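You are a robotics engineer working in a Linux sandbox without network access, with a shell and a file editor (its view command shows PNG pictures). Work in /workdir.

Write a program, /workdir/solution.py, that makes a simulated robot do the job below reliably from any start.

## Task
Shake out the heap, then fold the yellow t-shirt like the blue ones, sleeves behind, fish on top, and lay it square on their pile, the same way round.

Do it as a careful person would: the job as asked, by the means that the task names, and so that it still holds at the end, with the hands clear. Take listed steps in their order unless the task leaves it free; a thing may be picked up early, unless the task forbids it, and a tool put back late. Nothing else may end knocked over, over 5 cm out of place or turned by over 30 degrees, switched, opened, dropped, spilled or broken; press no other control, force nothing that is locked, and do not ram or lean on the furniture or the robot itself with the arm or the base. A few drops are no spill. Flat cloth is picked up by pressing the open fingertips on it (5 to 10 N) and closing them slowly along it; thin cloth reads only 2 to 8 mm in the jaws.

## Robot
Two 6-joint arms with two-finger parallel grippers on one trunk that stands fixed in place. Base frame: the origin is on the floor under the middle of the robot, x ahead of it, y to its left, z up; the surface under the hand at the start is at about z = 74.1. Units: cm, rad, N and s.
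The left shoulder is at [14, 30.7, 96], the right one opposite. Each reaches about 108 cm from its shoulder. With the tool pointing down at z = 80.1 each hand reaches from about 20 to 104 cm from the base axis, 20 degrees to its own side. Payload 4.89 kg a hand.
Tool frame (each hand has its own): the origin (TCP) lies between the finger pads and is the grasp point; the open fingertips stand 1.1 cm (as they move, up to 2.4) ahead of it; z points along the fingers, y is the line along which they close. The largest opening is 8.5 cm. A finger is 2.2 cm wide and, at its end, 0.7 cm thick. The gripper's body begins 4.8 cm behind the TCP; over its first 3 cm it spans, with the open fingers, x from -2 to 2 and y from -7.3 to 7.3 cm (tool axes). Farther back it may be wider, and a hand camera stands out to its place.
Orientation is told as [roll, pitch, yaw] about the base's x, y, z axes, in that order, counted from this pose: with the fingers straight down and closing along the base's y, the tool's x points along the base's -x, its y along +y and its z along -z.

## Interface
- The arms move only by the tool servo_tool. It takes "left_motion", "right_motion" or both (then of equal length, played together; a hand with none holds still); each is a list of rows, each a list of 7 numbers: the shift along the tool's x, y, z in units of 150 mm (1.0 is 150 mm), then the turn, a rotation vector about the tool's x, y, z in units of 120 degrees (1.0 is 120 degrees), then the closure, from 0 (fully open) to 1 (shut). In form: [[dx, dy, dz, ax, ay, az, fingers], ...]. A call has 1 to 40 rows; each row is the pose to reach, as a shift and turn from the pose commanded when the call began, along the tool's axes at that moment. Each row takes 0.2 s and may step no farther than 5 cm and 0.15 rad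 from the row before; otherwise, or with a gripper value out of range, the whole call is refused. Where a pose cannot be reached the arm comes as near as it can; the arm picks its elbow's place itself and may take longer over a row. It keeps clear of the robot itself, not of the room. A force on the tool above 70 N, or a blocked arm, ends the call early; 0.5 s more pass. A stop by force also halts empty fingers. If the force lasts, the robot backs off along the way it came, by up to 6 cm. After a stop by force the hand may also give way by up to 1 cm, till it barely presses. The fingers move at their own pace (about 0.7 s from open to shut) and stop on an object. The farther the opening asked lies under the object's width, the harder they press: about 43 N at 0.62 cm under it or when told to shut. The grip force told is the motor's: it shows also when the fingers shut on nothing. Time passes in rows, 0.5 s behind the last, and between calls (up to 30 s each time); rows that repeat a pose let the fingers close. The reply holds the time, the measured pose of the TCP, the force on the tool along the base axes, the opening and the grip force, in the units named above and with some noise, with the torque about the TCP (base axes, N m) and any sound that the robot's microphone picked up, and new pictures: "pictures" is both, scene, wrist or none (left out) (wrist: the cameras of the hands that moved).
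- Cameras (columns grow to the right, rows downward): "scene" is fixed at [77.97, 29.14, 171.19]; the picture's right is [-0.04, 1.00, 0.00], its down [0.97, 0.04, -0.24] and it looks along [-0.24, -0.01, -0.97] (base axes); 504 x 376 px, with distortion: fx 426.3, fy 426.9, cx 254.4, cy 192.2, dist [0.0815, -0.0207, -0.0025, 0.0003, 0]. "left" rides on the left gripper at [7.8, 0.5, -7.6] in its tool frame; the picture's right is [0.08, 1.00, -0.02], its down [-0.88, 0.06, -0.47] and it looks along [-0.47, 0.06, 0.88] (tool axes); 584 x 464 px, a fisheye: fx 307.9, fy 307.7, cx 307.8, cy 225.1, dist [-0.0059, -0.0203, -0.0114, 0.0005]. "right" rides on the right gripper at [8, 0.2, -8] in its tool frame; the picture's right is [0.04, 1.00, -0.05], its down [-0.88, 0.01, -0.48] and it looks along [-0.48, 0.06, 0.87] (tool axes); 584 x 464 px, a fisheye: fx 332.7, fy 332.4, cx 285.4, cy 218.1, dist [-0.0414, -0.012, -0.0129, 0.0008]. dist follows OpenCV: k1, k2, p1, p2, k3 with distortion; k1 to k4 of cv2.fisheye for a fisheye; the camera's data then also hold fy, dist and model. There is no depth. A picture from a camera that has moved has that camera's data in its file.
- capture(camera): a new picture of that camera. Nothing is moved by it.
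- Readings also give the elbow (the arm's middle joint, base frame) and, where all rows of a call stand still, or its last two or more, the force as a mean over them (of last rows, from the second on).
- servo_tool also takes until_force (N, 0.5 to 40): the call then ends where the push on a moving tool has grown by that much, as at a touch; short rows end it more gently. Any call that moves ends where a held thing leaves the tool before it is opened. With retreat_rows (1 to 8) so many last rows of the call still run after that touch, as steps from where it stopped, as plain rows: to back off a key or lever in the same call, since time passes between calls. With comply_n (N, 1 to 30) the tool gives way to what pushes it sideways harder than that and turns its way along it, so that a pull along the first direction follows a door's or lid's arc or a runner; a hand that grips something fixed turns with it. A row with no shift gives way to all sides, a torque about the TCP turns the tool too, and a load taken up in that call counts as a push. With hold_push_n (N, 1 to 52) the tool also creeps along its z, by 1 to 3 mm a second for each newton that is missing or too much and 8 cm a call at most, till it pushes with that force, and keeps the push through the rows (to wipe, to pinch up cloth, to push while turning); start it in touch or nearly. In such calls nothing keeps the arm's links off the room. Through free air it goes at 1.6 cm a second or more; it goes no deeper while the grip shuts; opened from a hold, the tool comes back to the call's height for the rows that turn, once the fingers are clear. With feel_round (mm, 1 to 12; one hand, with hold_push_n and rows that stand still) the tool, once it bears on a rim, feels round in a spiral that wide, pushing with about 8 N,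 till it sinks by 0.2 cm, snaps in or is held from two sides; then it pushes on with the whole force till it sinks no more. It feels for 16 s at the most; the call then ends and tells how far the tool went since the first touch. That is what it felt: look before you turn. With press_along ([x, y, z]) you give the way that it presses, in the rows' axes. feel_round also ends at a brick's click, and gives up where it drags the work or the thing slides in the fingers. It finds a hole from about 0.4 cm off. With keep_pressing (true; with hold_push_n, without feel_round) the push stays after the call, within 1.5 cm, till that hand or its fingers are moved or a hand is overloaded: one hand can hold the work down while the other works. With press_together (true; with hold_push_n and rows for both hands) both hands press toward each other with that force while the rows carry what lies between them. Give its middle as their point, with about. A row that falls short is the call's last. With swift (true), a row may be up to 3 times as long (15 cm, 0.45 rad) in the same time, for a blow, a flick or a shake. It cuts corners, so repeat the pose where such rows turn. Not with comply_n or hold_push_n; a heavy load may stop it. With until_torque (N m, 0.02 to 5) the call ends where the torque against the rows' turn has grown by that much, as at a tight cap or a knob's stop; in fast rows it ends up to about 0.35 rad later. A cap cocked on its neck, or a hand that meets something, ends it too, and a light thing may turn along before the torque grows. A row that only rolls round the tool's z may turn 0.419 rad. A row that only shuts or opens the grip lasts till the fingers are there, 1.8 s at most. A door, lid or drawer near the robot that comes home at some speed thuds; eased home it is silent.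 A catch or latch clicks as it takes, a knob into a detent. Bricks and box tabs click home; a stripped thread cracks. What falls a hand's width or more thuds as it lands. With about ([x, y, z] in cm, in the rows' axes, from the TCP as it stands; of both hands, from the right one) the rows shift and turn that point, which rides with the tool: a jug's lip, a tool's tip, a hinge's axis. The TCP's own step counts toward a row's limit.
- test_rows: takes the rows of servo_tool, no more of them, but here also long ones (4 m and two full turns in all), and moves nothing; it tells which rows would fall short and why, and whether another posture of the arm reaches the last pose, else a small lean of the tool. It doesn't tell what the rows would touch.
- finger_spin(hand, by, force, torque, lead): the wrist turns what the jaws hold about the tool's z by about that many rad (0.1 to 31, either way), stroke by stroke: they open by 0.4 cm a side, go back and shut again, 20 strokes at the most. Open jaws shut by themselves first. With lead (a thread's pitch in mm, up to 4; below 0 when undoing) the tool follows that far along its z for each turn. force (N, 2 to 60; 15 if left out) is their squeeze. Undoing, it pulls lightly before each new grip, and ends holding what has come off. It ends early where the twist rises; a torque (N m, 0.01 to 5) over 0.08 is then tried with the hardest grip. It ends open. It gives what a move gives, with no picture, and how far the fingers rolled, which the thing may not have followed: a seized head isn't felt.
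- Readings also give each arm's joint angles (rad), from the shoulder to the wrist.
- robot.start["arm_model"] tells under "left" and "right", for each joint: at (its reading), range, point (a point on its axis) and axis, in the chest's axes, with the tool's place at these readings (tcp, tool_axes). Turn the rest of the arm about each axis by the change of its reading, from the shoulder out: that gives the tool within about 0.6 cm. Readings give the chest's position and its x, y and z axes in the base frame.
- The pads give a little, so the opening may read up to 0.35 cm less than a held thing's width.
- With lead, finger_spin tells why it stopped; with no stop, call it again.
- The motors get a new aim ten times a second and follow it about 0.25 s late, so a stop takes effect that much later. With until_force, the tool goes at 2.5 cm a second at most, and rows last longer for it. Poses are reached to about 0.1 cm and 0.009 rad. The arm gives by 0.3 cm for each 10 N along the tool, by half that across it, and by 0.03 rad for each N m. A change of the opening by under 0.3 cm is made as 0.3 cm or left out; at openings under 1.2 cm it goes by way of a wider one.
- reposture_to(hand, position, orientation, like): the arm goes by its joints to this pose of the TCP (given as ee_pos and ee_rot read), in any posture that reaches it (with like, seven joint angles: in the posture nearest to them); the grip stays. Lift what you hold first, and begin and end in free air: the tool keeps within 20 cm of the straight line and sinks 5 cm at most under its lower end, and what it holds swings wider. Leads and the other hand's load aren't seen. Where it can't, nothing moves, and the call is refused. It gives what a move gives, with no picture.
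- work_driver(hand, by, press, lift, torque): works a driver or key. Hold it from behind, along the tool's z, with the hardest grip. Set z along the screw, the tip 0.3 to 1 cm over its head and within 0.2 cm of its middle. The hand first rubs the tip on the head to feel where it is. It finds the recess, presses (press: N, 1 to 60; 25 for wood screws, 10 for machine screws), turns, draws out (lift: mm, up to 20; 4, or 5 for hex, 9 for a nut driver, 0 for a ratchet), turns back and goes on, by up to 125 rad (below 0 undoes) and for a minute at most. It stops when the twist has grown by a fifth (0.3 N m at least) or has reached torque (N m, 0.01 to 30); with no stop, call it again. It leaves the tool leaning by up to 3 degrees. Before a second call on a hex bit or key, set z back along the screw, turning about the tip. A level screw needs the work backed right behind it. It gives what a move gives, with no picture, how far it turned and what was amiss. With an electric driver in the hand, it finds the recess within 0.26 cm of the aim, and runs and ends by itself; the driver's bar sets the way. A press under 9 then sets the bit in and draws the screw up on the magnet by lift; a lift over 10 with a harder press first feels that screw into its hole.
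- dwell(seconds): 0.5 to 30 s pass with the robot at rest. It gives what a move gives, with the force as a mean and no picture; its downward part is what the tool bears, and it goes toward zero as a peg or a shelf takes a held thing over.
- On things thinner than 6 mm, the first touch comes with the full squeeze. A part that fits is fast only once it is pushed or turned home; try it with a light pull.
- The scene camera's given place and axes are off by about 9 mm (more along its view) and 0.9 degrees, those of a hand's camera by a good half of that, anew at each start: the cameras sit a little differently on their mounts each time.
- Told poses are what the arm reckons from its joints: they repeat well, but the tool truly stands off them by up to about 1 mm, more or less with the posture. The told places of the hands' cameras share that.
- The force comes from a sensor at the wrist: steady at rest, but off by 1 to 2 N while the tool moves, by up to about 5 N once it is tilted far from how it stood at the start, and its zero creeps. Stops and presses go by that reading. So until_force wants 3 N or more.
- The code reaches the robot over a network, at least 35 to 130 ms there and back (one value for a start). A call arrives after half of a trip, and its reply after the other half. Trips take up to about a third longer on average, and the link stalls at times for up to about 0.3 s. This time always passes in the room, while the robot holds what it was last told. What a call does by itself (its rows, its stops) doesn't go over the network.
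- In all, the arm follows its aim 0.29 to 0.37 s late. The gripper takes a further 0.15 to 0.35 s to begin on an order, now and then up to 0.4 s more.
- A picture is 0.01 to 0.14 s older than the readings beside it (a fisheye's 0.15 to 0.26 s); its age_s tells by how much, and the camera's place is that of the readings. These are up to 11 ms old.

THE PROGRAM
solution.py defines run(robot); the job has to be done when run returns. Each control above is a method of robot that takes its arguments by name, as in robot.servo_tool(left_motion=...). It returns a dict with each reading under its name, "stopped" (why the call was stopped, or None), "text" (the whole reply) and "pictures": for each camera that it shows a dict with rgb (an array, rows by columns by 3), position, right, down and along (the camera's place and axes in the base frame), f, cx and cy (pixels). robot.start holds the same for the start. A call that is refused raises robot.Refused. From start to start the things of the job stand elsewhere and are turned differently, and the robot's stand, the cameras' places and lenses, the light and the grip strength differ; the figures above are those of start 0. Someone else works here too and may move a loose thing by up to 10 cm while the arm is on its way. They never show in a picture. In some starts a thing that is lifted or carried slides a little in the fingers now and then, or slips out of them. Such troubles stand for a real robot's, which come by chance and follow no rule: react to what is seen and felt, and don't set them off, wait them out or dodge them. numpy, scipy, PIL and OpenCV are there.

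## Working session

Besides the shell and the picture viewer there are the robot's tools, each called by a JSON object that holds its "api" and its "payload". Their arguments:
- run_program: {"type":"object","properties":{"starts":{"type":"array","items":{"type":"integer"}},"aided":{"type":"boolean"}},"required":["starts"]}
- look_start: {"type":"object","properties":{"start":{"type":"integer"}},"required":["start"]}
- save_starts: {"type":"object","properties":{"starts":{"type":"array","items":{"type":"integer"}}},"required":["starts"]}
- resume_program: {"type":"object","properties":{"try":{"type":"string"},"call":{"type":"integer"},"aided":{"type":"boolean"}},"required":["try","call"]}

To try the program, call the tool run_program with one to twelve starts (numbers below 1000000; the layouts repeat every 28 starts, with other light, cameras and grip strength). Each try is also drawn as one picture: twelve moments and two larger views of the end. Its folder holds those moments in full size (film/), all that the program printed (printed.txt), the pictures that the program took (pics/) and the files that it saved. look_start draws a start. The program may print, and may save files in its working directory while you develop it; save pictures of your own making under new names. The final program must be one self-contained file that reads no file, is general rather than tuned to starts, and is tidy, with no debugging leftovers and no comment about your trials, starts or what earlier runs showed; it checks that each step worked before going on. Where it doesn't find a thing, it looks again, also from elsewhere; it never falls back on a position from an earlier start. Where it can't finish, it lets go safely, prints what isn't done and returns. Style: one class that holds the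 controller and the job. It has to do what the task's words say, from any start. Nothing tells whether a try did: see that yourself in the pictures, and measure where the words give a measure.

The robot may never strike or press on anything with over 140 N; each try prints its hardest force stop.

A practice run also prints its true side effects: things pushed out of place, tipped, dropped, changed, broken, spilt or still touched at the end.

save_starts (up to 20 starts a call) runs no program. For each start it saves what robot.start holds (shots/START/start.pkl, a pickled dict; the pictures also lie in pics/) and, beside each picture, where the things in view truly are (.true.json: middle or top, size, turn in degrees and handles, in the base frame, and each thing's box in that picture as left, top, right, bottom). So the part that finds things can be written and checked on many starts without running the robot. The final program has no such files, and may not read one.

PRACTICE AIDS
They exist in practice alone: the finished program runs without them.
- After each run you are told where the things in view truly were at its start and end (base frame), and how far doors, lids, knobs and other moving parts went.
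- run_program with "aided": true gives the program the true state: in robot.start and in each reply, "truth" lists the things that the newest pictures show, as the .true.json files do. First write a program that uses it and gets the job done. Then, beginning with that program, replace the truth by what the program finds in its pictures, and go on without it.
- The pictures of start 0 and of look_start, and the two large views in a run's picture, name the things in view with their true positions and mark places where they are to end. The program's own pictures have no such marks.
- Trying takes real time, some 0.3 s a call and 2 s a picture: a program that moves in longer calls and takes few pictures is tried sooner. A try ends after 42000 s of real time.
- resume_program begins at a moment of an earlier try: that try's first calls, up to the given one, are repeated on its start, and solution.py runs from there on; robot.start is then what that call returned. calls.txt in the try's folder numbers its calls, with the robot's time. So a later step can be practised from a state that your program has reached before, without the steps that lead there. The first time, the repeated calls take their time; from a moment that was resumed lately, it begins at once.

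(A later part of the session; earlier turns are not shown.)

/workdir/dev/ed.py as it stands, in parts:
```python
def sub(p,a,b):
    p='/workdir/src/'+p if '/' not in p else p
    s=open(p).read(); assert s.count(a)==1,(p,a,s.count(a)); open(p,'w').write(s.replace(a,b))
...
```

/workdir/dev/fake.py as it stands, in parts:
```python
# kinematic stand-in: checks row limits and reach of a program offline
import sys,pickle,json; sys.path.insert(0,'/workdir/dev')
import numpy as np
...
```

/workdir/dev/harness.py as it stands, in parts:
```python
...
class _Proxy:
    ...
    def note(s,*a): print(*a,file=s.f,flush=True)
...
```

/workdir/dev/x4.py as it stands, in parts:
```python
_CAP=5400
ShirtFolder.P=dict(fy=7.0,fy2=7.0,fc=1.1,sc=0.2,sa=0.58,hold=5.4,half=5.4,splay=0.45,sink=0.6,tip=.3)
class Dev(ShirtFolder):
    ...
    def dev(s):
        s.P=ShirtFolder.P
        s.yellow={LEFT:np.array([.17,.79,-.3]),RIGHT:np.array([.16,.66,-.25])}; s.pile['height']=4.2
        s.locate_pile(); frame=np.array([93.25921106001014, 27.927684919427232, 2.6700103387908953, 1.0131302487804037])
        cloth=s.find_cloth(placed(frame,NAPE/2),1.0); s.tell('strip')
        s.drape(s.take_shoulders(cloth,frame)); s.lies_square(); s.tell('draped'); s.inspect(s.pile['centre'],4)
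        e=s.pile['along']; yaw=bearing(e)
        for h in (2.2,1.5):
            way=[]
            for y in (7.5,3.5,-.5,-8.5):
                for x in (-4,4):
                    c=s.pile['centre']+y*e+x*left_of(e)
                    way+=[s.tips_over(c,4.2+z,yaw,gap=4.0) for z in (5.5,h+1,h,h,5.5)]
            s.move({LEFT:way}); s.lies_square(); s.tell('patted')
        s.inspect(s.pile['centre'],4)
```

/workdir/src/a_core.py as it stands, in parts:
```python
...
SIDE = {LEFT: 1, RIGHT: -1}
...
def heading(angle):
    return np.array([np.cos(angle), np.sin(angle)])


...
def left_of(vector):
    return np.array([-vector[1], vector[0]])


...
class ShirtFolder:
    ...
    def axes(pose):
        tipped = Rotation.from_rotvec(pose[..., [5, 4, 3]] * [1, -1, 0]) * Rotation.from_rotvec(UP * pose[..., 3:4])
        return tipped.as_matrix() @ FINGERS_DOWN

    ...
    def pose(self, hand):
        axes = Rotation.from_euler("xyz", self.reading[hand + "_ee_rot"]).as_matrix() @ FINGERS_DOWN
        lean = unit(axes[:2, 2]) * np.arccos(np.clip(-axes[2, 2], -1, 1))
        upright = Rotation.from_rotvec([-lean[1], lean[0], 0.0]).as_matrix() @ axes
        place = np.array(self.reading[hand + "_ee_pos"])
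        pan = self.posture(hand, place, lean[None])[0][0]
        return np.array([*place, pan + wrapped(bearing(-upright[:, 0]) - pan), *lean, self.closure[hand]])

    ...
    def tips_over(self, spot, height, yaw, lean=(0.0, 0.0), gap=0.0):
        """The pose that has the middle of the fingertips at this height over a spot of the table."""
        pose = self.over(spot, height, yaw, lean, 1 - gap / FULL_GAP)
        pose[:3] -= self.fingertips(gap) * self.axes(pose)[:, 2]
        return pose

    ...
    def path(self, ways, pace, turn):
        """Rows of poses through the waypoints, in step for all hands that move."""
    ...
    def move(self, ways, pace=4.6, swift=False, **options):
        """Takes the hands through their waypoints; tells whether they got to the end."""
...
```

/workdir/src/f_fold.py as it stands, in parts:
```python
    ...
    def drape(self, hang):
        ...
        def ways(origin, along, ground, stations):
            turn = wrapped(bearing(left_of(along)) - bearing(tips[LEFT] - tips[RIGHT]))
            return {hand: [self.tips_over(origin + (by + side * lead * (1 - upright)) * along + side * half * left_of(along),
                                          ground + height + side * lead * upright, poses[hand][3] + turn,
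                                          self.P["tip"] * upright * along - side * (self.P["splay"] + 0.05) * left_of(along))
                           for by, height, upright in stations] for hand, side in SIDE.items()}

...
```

View /workdir/v/a.png

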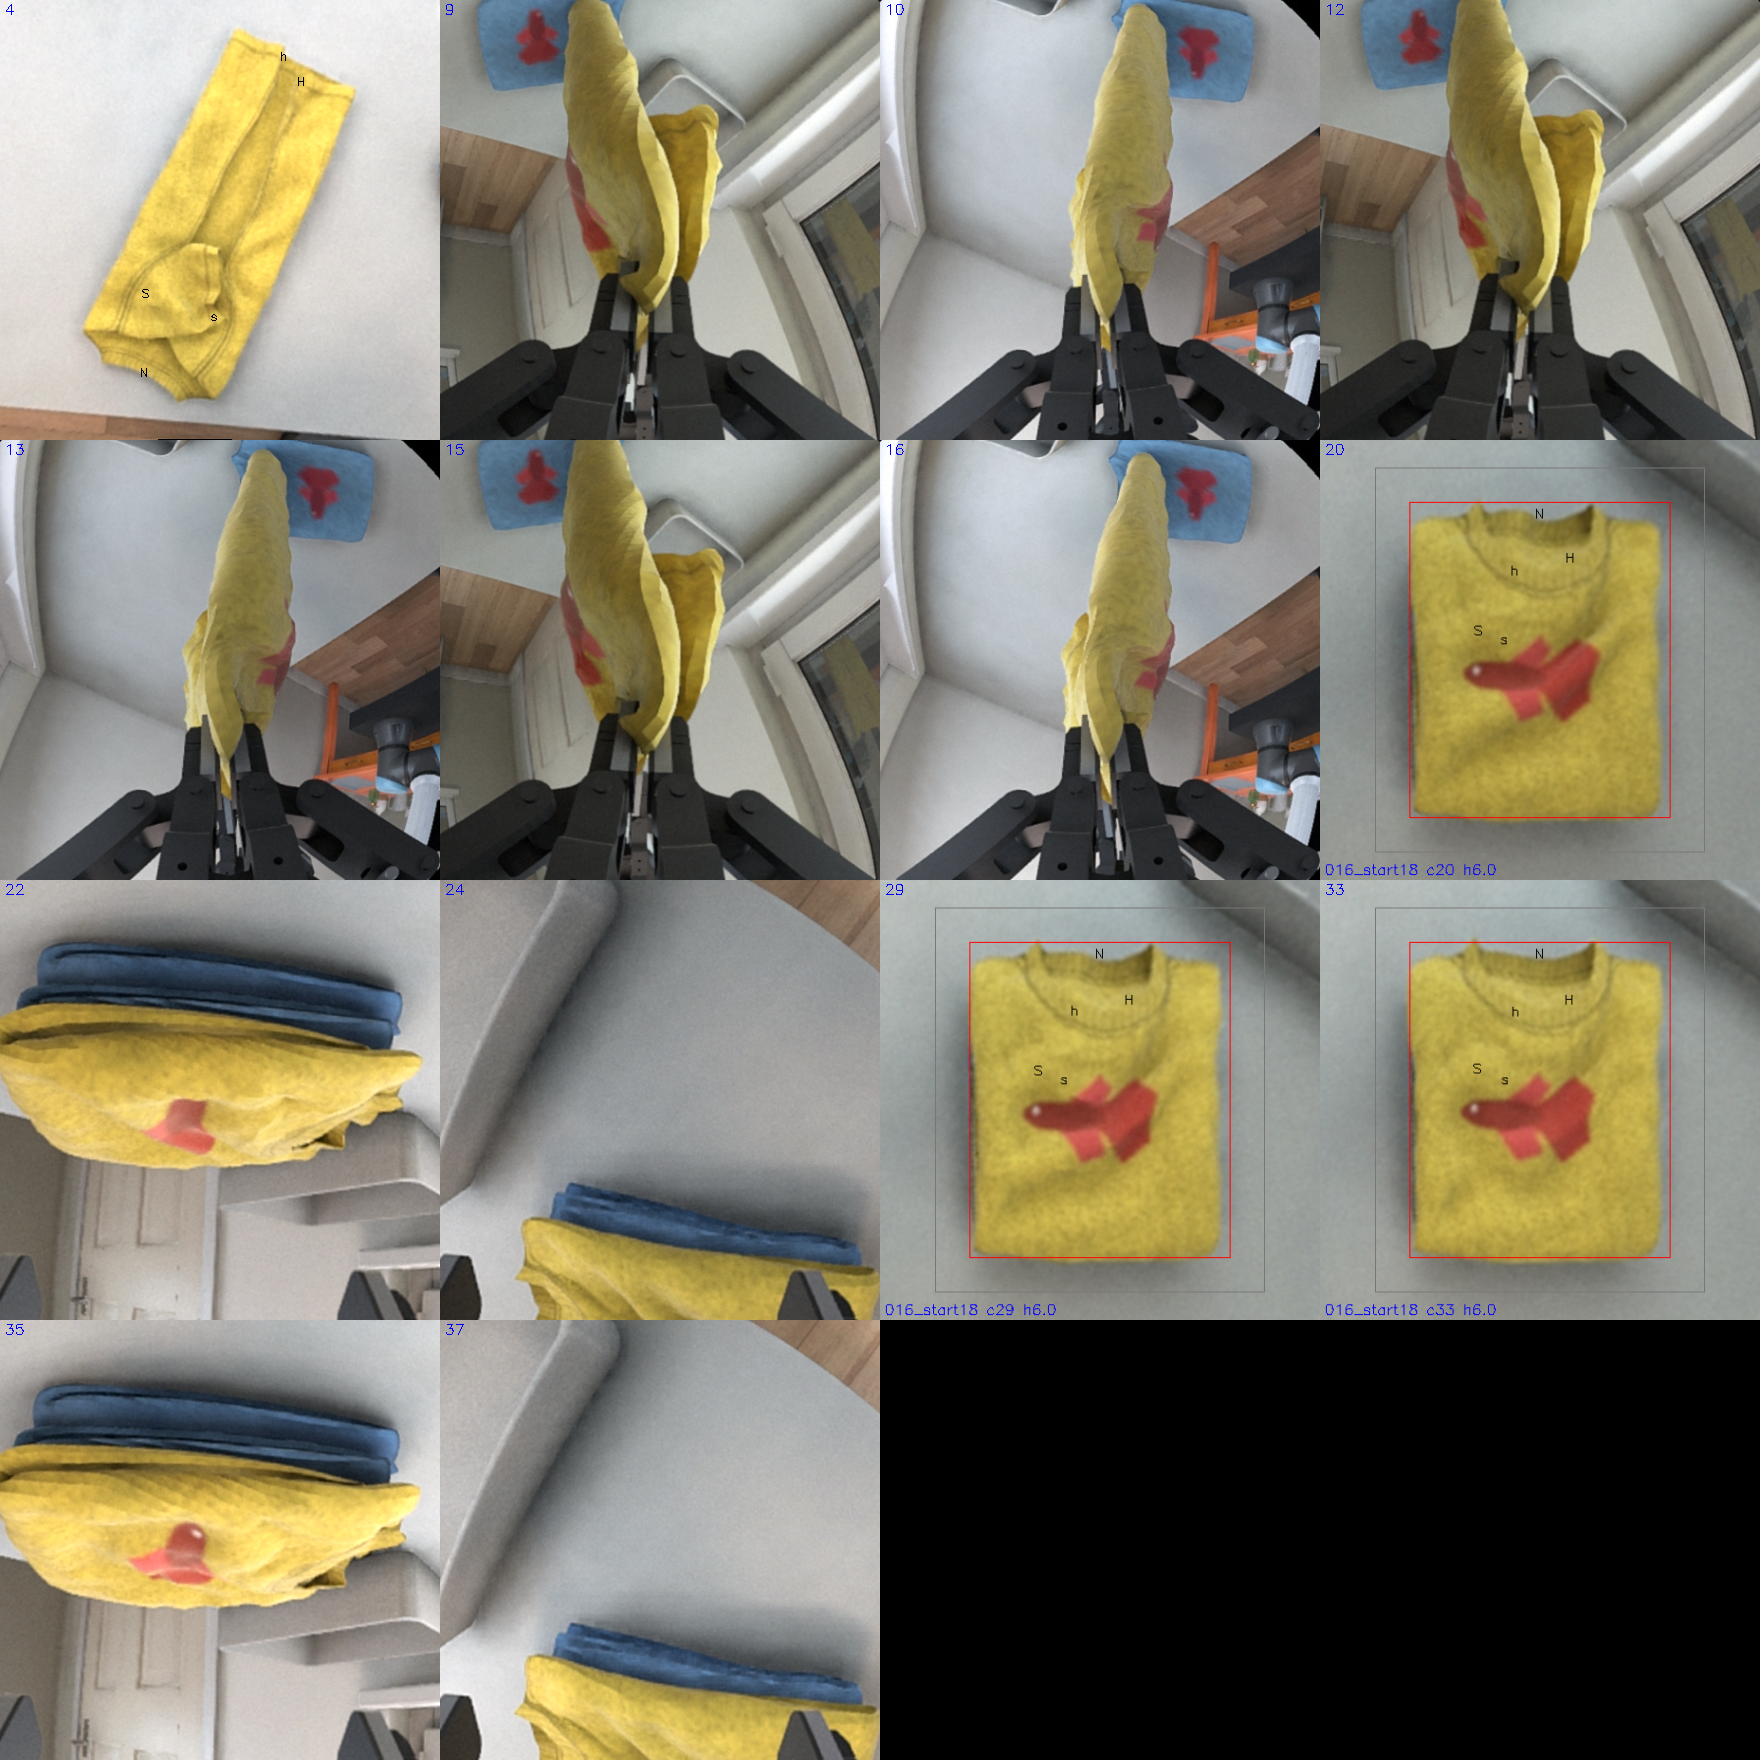

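```bash
cd /workdir && cat dev/fake.py dev/t10.py && python3 - <<'E'
s=open('dev/x4.py').read()
s=s.replace('hold=5.4,half=5.4,splay=0.45,sink=0.6,tip=.3','hold=6.0,half=4.5,splay=0.42,sink=0.6,tip=.3')
a=s.index("        e=s.pile['along']; yaw")
s=s[:a]+'''        e=s.pile['along']
        for ang in (0.0,-0.65,0.5):
          e=heading(ang); c=np.array([62.,25.])
          P=lambda half,sp:{h:s.tips_over(c+SIDE[h]*half*left_of(e),25,ang-SIDE[h]*np.pi/2,-SIDE[h]*sp*left_of(e)) for h in HANDS}
          s.move(P(14,.4)); s.move(P(6,.45))
          for half in (4.5,3.0):
            m={}
            for h in HANDS:
                st=s.pose(h); T=s.axes(st).T
                m[h+'_motion']=[[*(T@(q[:3]-st[:3])/15).tolist(),*(Rotation.from_matrix(T@s.axes(q)).as_rotvec(degrees=True)/120).tolist(),1.0] for q in [P(half,sp)[h] for sp in (.5,.45,.4,.35,.3,.25,.2,.15,.1)]]
            s.note('ERR',ang,half,s.robot.test_rows(**m)['text'][:400].replace('\\n',' '))
'''
open('dev/x4.py','w').write(s)
import sys; sys.path.insert(0,'/workdir/dev')
from ed import *
sub('f_fold.py','side * (self.P["splay"] + 0.05) * left_of','side * self.P["splay"] * left_of')
E
dev/mk.sh dev/x4.py 012_start18 26
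```

```text
# kinematic stand-in: checks row limits and reach of a program offline
import sys,pickle,json; sys.path.insert(0,'/workdir/dev')
import numpy as np
from base import Arm,Rot,rpy,R0
def S_(v,h): return np.array([v[1],-v[0]])/np.hypot(*v[:2])*(1 if h=='left' else -1)
class Fake:
    class Refused(Exception): pass
    def __init__(s,n,quiet=False):
        s.start=pickle.load(open(f'/workdir/shots/{n}/start.pkl','rb')); s.things=json.load(open(f'/workdir/shots/{n}/pics/000_scene.true.json'))['things']
        s.st=dict(s.start); s.arm={h:Arm(s.start['arm_model'][h],np.array([0,0,96.])) for h in('left','right')}; s.q={h:s.arm[h].at for h in s.arm}
        s.zt=s.things[1]['centre'][2]-3.1; s.n=n; s.warn=[]
    def links(s,h):
        p,R,P,A=s.arm[h].fk(s.q[h]); c=p-24.2*R[:,2]
        o=13.8*A[1]*np.sign((P[2]-P[0])@A[1]) if 0 else 13.8*np.array([*S_(P[2]-P[0],h),0]); B=np.array([*P[0][:2],96.]); seg=[(B,B+1.15*o,6.5),(B+o,P[2]+o,5.5),(P[2],P[2]+1.15*o,6.5),(P[2],P[3],4.5),(P[3],P[4],5),(P[4],c,5),(c,p-9*R[:,2],4.5),(p-9*R[:,2],p,2),(p+R@[9,0,-9],p+R@[9,0,-9.1],3),(p+R@[-9,0,-16],p+R@[-9,0,-16.1],3),(p+R@[0,5,-6],p+R@[0,-5,-6],2)]
        return np.array([[*(a+f*(b-a)),r] for a,b,r in seg for f in np.linspace(0,1,8)])
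    def servo_tool(s,left_motion=None,right_motion=None,swift=False,until_force=None,**k):
        import traceback
        who='<'.join([f.name for f in traceback.extract_stack()[::-1] if f.name not in('servo_tool','call','move','carry','look_from')][:2])
        s.st=dict(s.st,stopped=None,text=''); M={h:m for h,m in(('left',left_motion),('right',right_motion)) if m}
        S={h:(np.array(s.st[h+'_ee_pos']),rpy(*s.st[h+'_ee_rot'])) for h in M}; prev=dict(S); f=3 if swift else 1; W={}
        n=len(next(iter(M.values()))); assert n<=40 and all(len(m)==n for m in M.values())
        for i in range(n):
            for h,m in M.items():
                r=np.array(m[i]); p=S[h][0]+S[h][1]@r[:3]*15; R=S[h][1]@Rot.from_rotvec(r[3:6]*np.radians(120)).as_matrix()
                if np.linalg.norm(p-prev[h][0])>5*f or Rot.from_matrix(prev[h][1].T@R).magnitude()>.15*f or not 0<=r[6]<=1: raise s.Refused(f'{who} {h} row {i}')
                prev[h]=(p,R); q,e=s.arm[h].ik(p,R,s.q[h])
                if e>.3: W[h+' short']=max(W.get(h+' short',0),round(e,1))
                if np.abs(q-s.q[h]).max()>.45*(1.5 if swift else 1): W[h+' jump']=max(W.get(h+' jump',0),round(np.abs(q-s.q[h]).max(),2))
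                if abs(np.sin(q[4]))<.2: W[h+' sing']=round(q[4],2)
                if q[2]>2.7: W[h+' tight']=round(q[2],2)
                s.q[h]=q; s.st[h+'_ee_pos']=list(p); s.st[h+'_ee_rot']=list(Rot.from_matrix(R@R0).as_euler('xyz')); s.st[h+'_finger_gap']=max(.2,8.5*(1-r[6]))
                if until_force and p[2]<s.zt+2.3: s.st['stopped']='touch'; return s.st
            a,b=s.links('left'),s.links('right'); d=(np.linalg.norm(a[:,None,:3]-b[None,:,:3],axis=2)-a[:,None,3]-b[None,:,3]); e=d[:24].min(); d=d[24:].min()
            if e<6: W['shoulder']=min(W.get('shoulder',9),round(e,1))
            if d<2: W['near']=min(W.get('near',9),round(d,1))
        s.st['time']=round(s.st['time']+n*.2+.6,1)
        if W: s.warn.append((who,{k:float(v) for k,v in W.items()}))
        return s.st
    def capture(s,camera): return dict(pictures={camera:s.start['pictures'][camera]})
def setup(mod,n):
    f=Fake(n); j=mod.ShirtFolder(f); j.note=lambda *a:None; j.table=f.zt
    o,a=pickle.load(open('/workdir/dev/edges.pkl','rb'))[n]; j.origin=o; j.ahead=mod.heading(a); j.side=mod.left_of(j.ahead)
    t=f.things[1]; j.pile=dict(centre=np.array(t['centre'][:2]),fish=np.array(t['centre'][:2]),along=mod.heading(np.radians(t['yaw']+90)),height=4.2,length=22.2,width=18.5)
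    j.white={h:np.full(3,200.) for h in mod.HANDS}
    return f,j
from off import *
from fake import setup
import time
np.set_printoptions(precision=2,suppress=True)
def cloth(frame,poly):
    from scipy import ndimage
    o=S.resampled(S.placed(frame,np.vstack([poly,poly[:1]])),.4)
    if cv2.contourArea(o.astype('f4'),True)>0:o=o[::-1]
    g=np.stack(np.meshgrid(np.arange(0,130,.5),np.arange(-60,110,.5),indexing='ij'),-1); m=np.zeros(g.shape[:2],'u1')
    cv2.fillPoly(m,[np.round((o[:,::-1]-[-60,0])/.5).astype('i4')],1); sp=g[m>0]
    return dict(outline=o,spots=sp,centre=sp.mean(0),area=len(sp)/4,fish=np.zeros((0,2)))
for n in map(int,sys.argv[1:]) if sys.argv[1:] else range(28):
    f,j=setup(S,n); j.follow_pile=lambda:False; j.middle=[(20.,25.),(21.5,16.5)]; notes=[]; j.note=lambda *a:notes.append(a)
    b=[t for t in f.things if 'basket' in t['name']]
    if b:
        b=b[0]; e=S.heading(np.radians(b['yaw'])); j.obstacles=np.array([np.array(b['centre'][:2])+u*b['size'][0]/2*e+v*b['size'][1]/2*S.left_of(e) for u in(-1,0,1) for v in(-1,0,1)])
    t=time.time(); g=j.folding_place(); dt=time.time()-t
    G=g; c=cloth(g,S.both_sides(S.HALF_SHIRT))
    print(n,'vm %.0f'%j.pile_border(),'ahead %.2f'%S.bearing(j.ahead),'along %.2f'%S.bearing(j.pile['along']),'goal',g,'off %.1f'%j.off_pile(c['outline']).min(),'depth %.0f..%.0f'%(j.depth(c['outline']).min(),j.depth(c['outline']).max()),'%.1fs'%dt)
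    j.move({'right':j.rest_pose(),'left':j.viewpoint('left',c['centre'],44,0)})
    r=[]
    j.lay_by_shoulders(c,g); r.append([a[1] for a in notes if a[0]=='first'])
    j.move({'right':j.rest_pose(),'left':j.viewpoint('left',c['centre'],44,0)})
    for side in(-1,1):
        for fn in(j.fold_flank,j.fold_sleeve): fn(c,g,side,9.2); j.move({'left':j.viewpoint('left',c['centre'],44,0)})
    c2=cloth(g,np.array([[-9,0],[-9,41],[9,41],[9,0.]]))
    hang=j.take_shoulders(c2,g); r.append(hang and j.drape(hang)); j.move({'right':j.rest_pose(),'left':j.viewpoint('left',j.pile['centre'],44,0)})
    print('    ',r,f.warn); print('    ',[[g and (round(float(S.wrapped(S.bearing(g['sweep'])-G[2],np.pi)),1),round(float(np.linalg.norm(g['lean'])),2)) for g in a[-1].values()] for a in notes if a[0]=='grips'][:3])
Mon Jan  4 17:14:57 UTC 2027
```

{"api": "resume_program", "payload": {"try": "012_start18", "call": 89, "aided": true}}

```text
start 18: the program ran to its end; ended at 256 s after 34 calls; force stops 0; side effects: none; picture: runs/017_start18/film.png
truly, at the start (base frame, cm): yellow t-shirt middle [75.4, 28.0, 77.2], its own corners (two of the hem, then the upper outer ends) [[82.3, 27.3, 74.0], [76.7, 28.0, 74.0], [73.6, 37.6, 73.9], [80.5, 19.3, 74.4]], the middle of its top edge [66.5, 29.5, 74.0], 21% lying open; folded blue t-shirt middle [75.7, -1.3, 77.0], turned -62.0 degrees; folded blue t-shirt middle [76.3, -0.8, 74.8], turned -65.0 degrees
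truly, at the end (base frame, cm): yellow t-shirt middle [78.9, 1.6, 79.5], its own corners (two of the hem, then the upper outer ends) [[87.9, 5.3, 77.1], [86.0, 2.1, 78.1], [79.8, 6.4, 80.7], [79.6, 4.7, 79.5]], the middle of its top edge [88.8, 5.1, 78.0], 25% lying open; folded blue t-shirt middle [75.7, -1.3, 77.0], turned -62.0 degrees; folded blue t-shirt middle [76.3, -0.8, 74.8], turned -65.0 degrees
```

```bash
cd /workdir; grep -E "ERR|plumb|reach|follow|STOP|TEXT|drape" runs/017_start18/log.txt | cut -c1-260; cat dev/x4.py; wc -l src/*.py
```

```text
ERR strip top 3.5539984646274405 centre 0.8539984646274377
[7] drape<dev rows=11 t=212.6 real=97 | l [71.2, 45.6, 120.6] Fz 0.3 gap 0.65 | r [66.2, 35.2, 120.7] Fz 0.6 gap 0.49 
[8] over_pile<drape rows=11 t=216.5 real=150 | l [75.3, 5.2, 119.4] Fz 0.3 gap 0.61 | r [80.7, -4.8, 119.5] Fz -0.4 gap 0.49 
[9] pic#3 left drape<dev ([[84.0, 0.7, 79.8], [84.3, 0.3, 80.3], [76.7, 4.2, 112.6], [83.5, 5.2, 112.3]], [78.2, 0.4, 117.5], 0.09)
[10] pic#4 right drape<dev ([[84.1, 0.6, 79.8], [84.4, 0.3, 80.3], [76.7, 4.2, 112.6], [83.7, 5.0, 112.3]], [78.2, 0.4, 117.5], 0.09)
reach left 5.027945043584702
reach right 7.980871621035915
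plumb 2.6681673086882416 0.3429637367795775
follow [-0.34724576 -0.50677966]
[11] over_pile<drape rows=2 t=218.0 real=172 | l [75.3, 5.1, 119.7] Fz -0.4 gap 0.61 | r [80.8, -4.9, 119.0] Fz 0.1 gap 0.49 
[12] pic#5 left drape<dev ([[83.0, 1.5, 79.7], [83.2, 1.1, 79.8], [76.6, 4.3, 112.9], [84.1, 4.3, 112.8]], [78.2, 0.4, 117.6], 0.09)
[13] pic#6 right drape<dev ([[83.0, 1.6, 79.7], [83.2, 1.2, 79.8], [76.6, 4.3, 112.9], [84.1, 4.7, 112.9]], [78.2, 0.4, 117.5], 0.09)
reach left 6.384692950724985
reach right 6.62412371389563
plumb 0.2394307631706445 0.37373994371742547
follow [-0.37316294 -0.52438765]
[14] over_pile<drape rows=17 t=222.6 real=250 | l [78.2, 6.6, 82.1] Fz 1.7 gap 0.65 | r [82.9, -3.5, 82.3] Fz 4.9 gap 0.49 
[15] let_go<drape rows=10 t=225.4 real=294 | l [83.9, 9.6, 94.1] Fz -0.6 gap 3.04 | r [88.6, -0.4, 94.1] Fz -0.6 gap 2.96 
ERR draped top 8.55399846462744 centre 5.753998464627443
ERR 0.0 4.5 every row is in reach
ERR 0.0 3.0 every row is in reach
ERR -0.65 4.5 every row is in reach
ERR -0.65 3.0 every row is in reach
ERR 0.5 4.5 every row is in reach
ERR 0.5 3.0 every row is in reach
_CAP=5400
ShirtFolder.P=dict(fy=7.0,fy2=7.0,fc=1.1,sc=0.2,sa=0.58,hold=6.0,half=4.5,splay=0.42,sink=0.6,tip=.3)
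class Dev(ShirtFolder):
    def inspect(s,c,z=0):
        for yaw in (-1.5,1.5):
            y=bearing(s.pile['along'])+yaw; s.look_from(LEFT,s.over(c-14*heading(y),z+13,y,0.85*heading(y)))
        s.move({LEFT:s.moved(s.pose(LEFT),rise=15)})
    def tell(s,w):
        t=s.robot.truth; s.note('ERR',w,'top',t['top_z']-s.table,'centre',t['centre'][2]-s.table)
    def dev(s):
        s.P=ShirtFolder.P
        s.yellow={LEFT:np.array([.17,.79,-.3]),RIGHT:np.array([.16,.66,-.25])}; s.pile['height']=4.2
        s.locate_pile(); frame=np.array([93.25921106001014, 27.927684919427232, 2.6700103387908953, 1.0131302487804037])
        cloth=s.find_cloth(placed(frame,NAPE/2),1.0); s.tell('strip')
        s.drape(s.take_shoulders(cloth,frame)); s.lies_square(); s.tell('draped'); s.inspect(s.pile['centre'],4)
        e=s.pile['along']
        for ang in (0.0,-0.65,0.5):
          e=heading(ang); c=np.array([62.,25.])
          P=lambda half,sp:{h:s.tips_over(c+SIDE[h]*half*left_of(e),25,ang-SIDE[h]*np.pi/2,-SIDE[h]*sp*left_of(e)) for h in HANDS}
          s.move(P(14,.4)); s.move(P(6,.45))
          for half in (4.5,3.0):
            m={}
            for h in HANDS:
                st=s.pose(h); T=s.axes(st).T
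                m[h+'_motion']=[[*(T@(q[:3]-st[:3])/15).tolist(),*(Rotation.from_matrix(T@s.axes(q)).as_rotvec(degrees=True)/120).tolist(),1.0] for q in [P(half,sp)[h] for sp in (.5,.45,.4,.35,.3,.25,.2,.15,.1)]]
            s.note('ERR',ang,half,s.robot.test_rows(**m)['text'][:400].replace('\n',' '))
  300 src/a_core.py
  166 src/b_survey.py
  184 src/c_pinch.py
  190 src/d_air.py
  116 src/e_flat.py
  174 src/f_fold.py
    4 src/z_run.py
 1134 total
```

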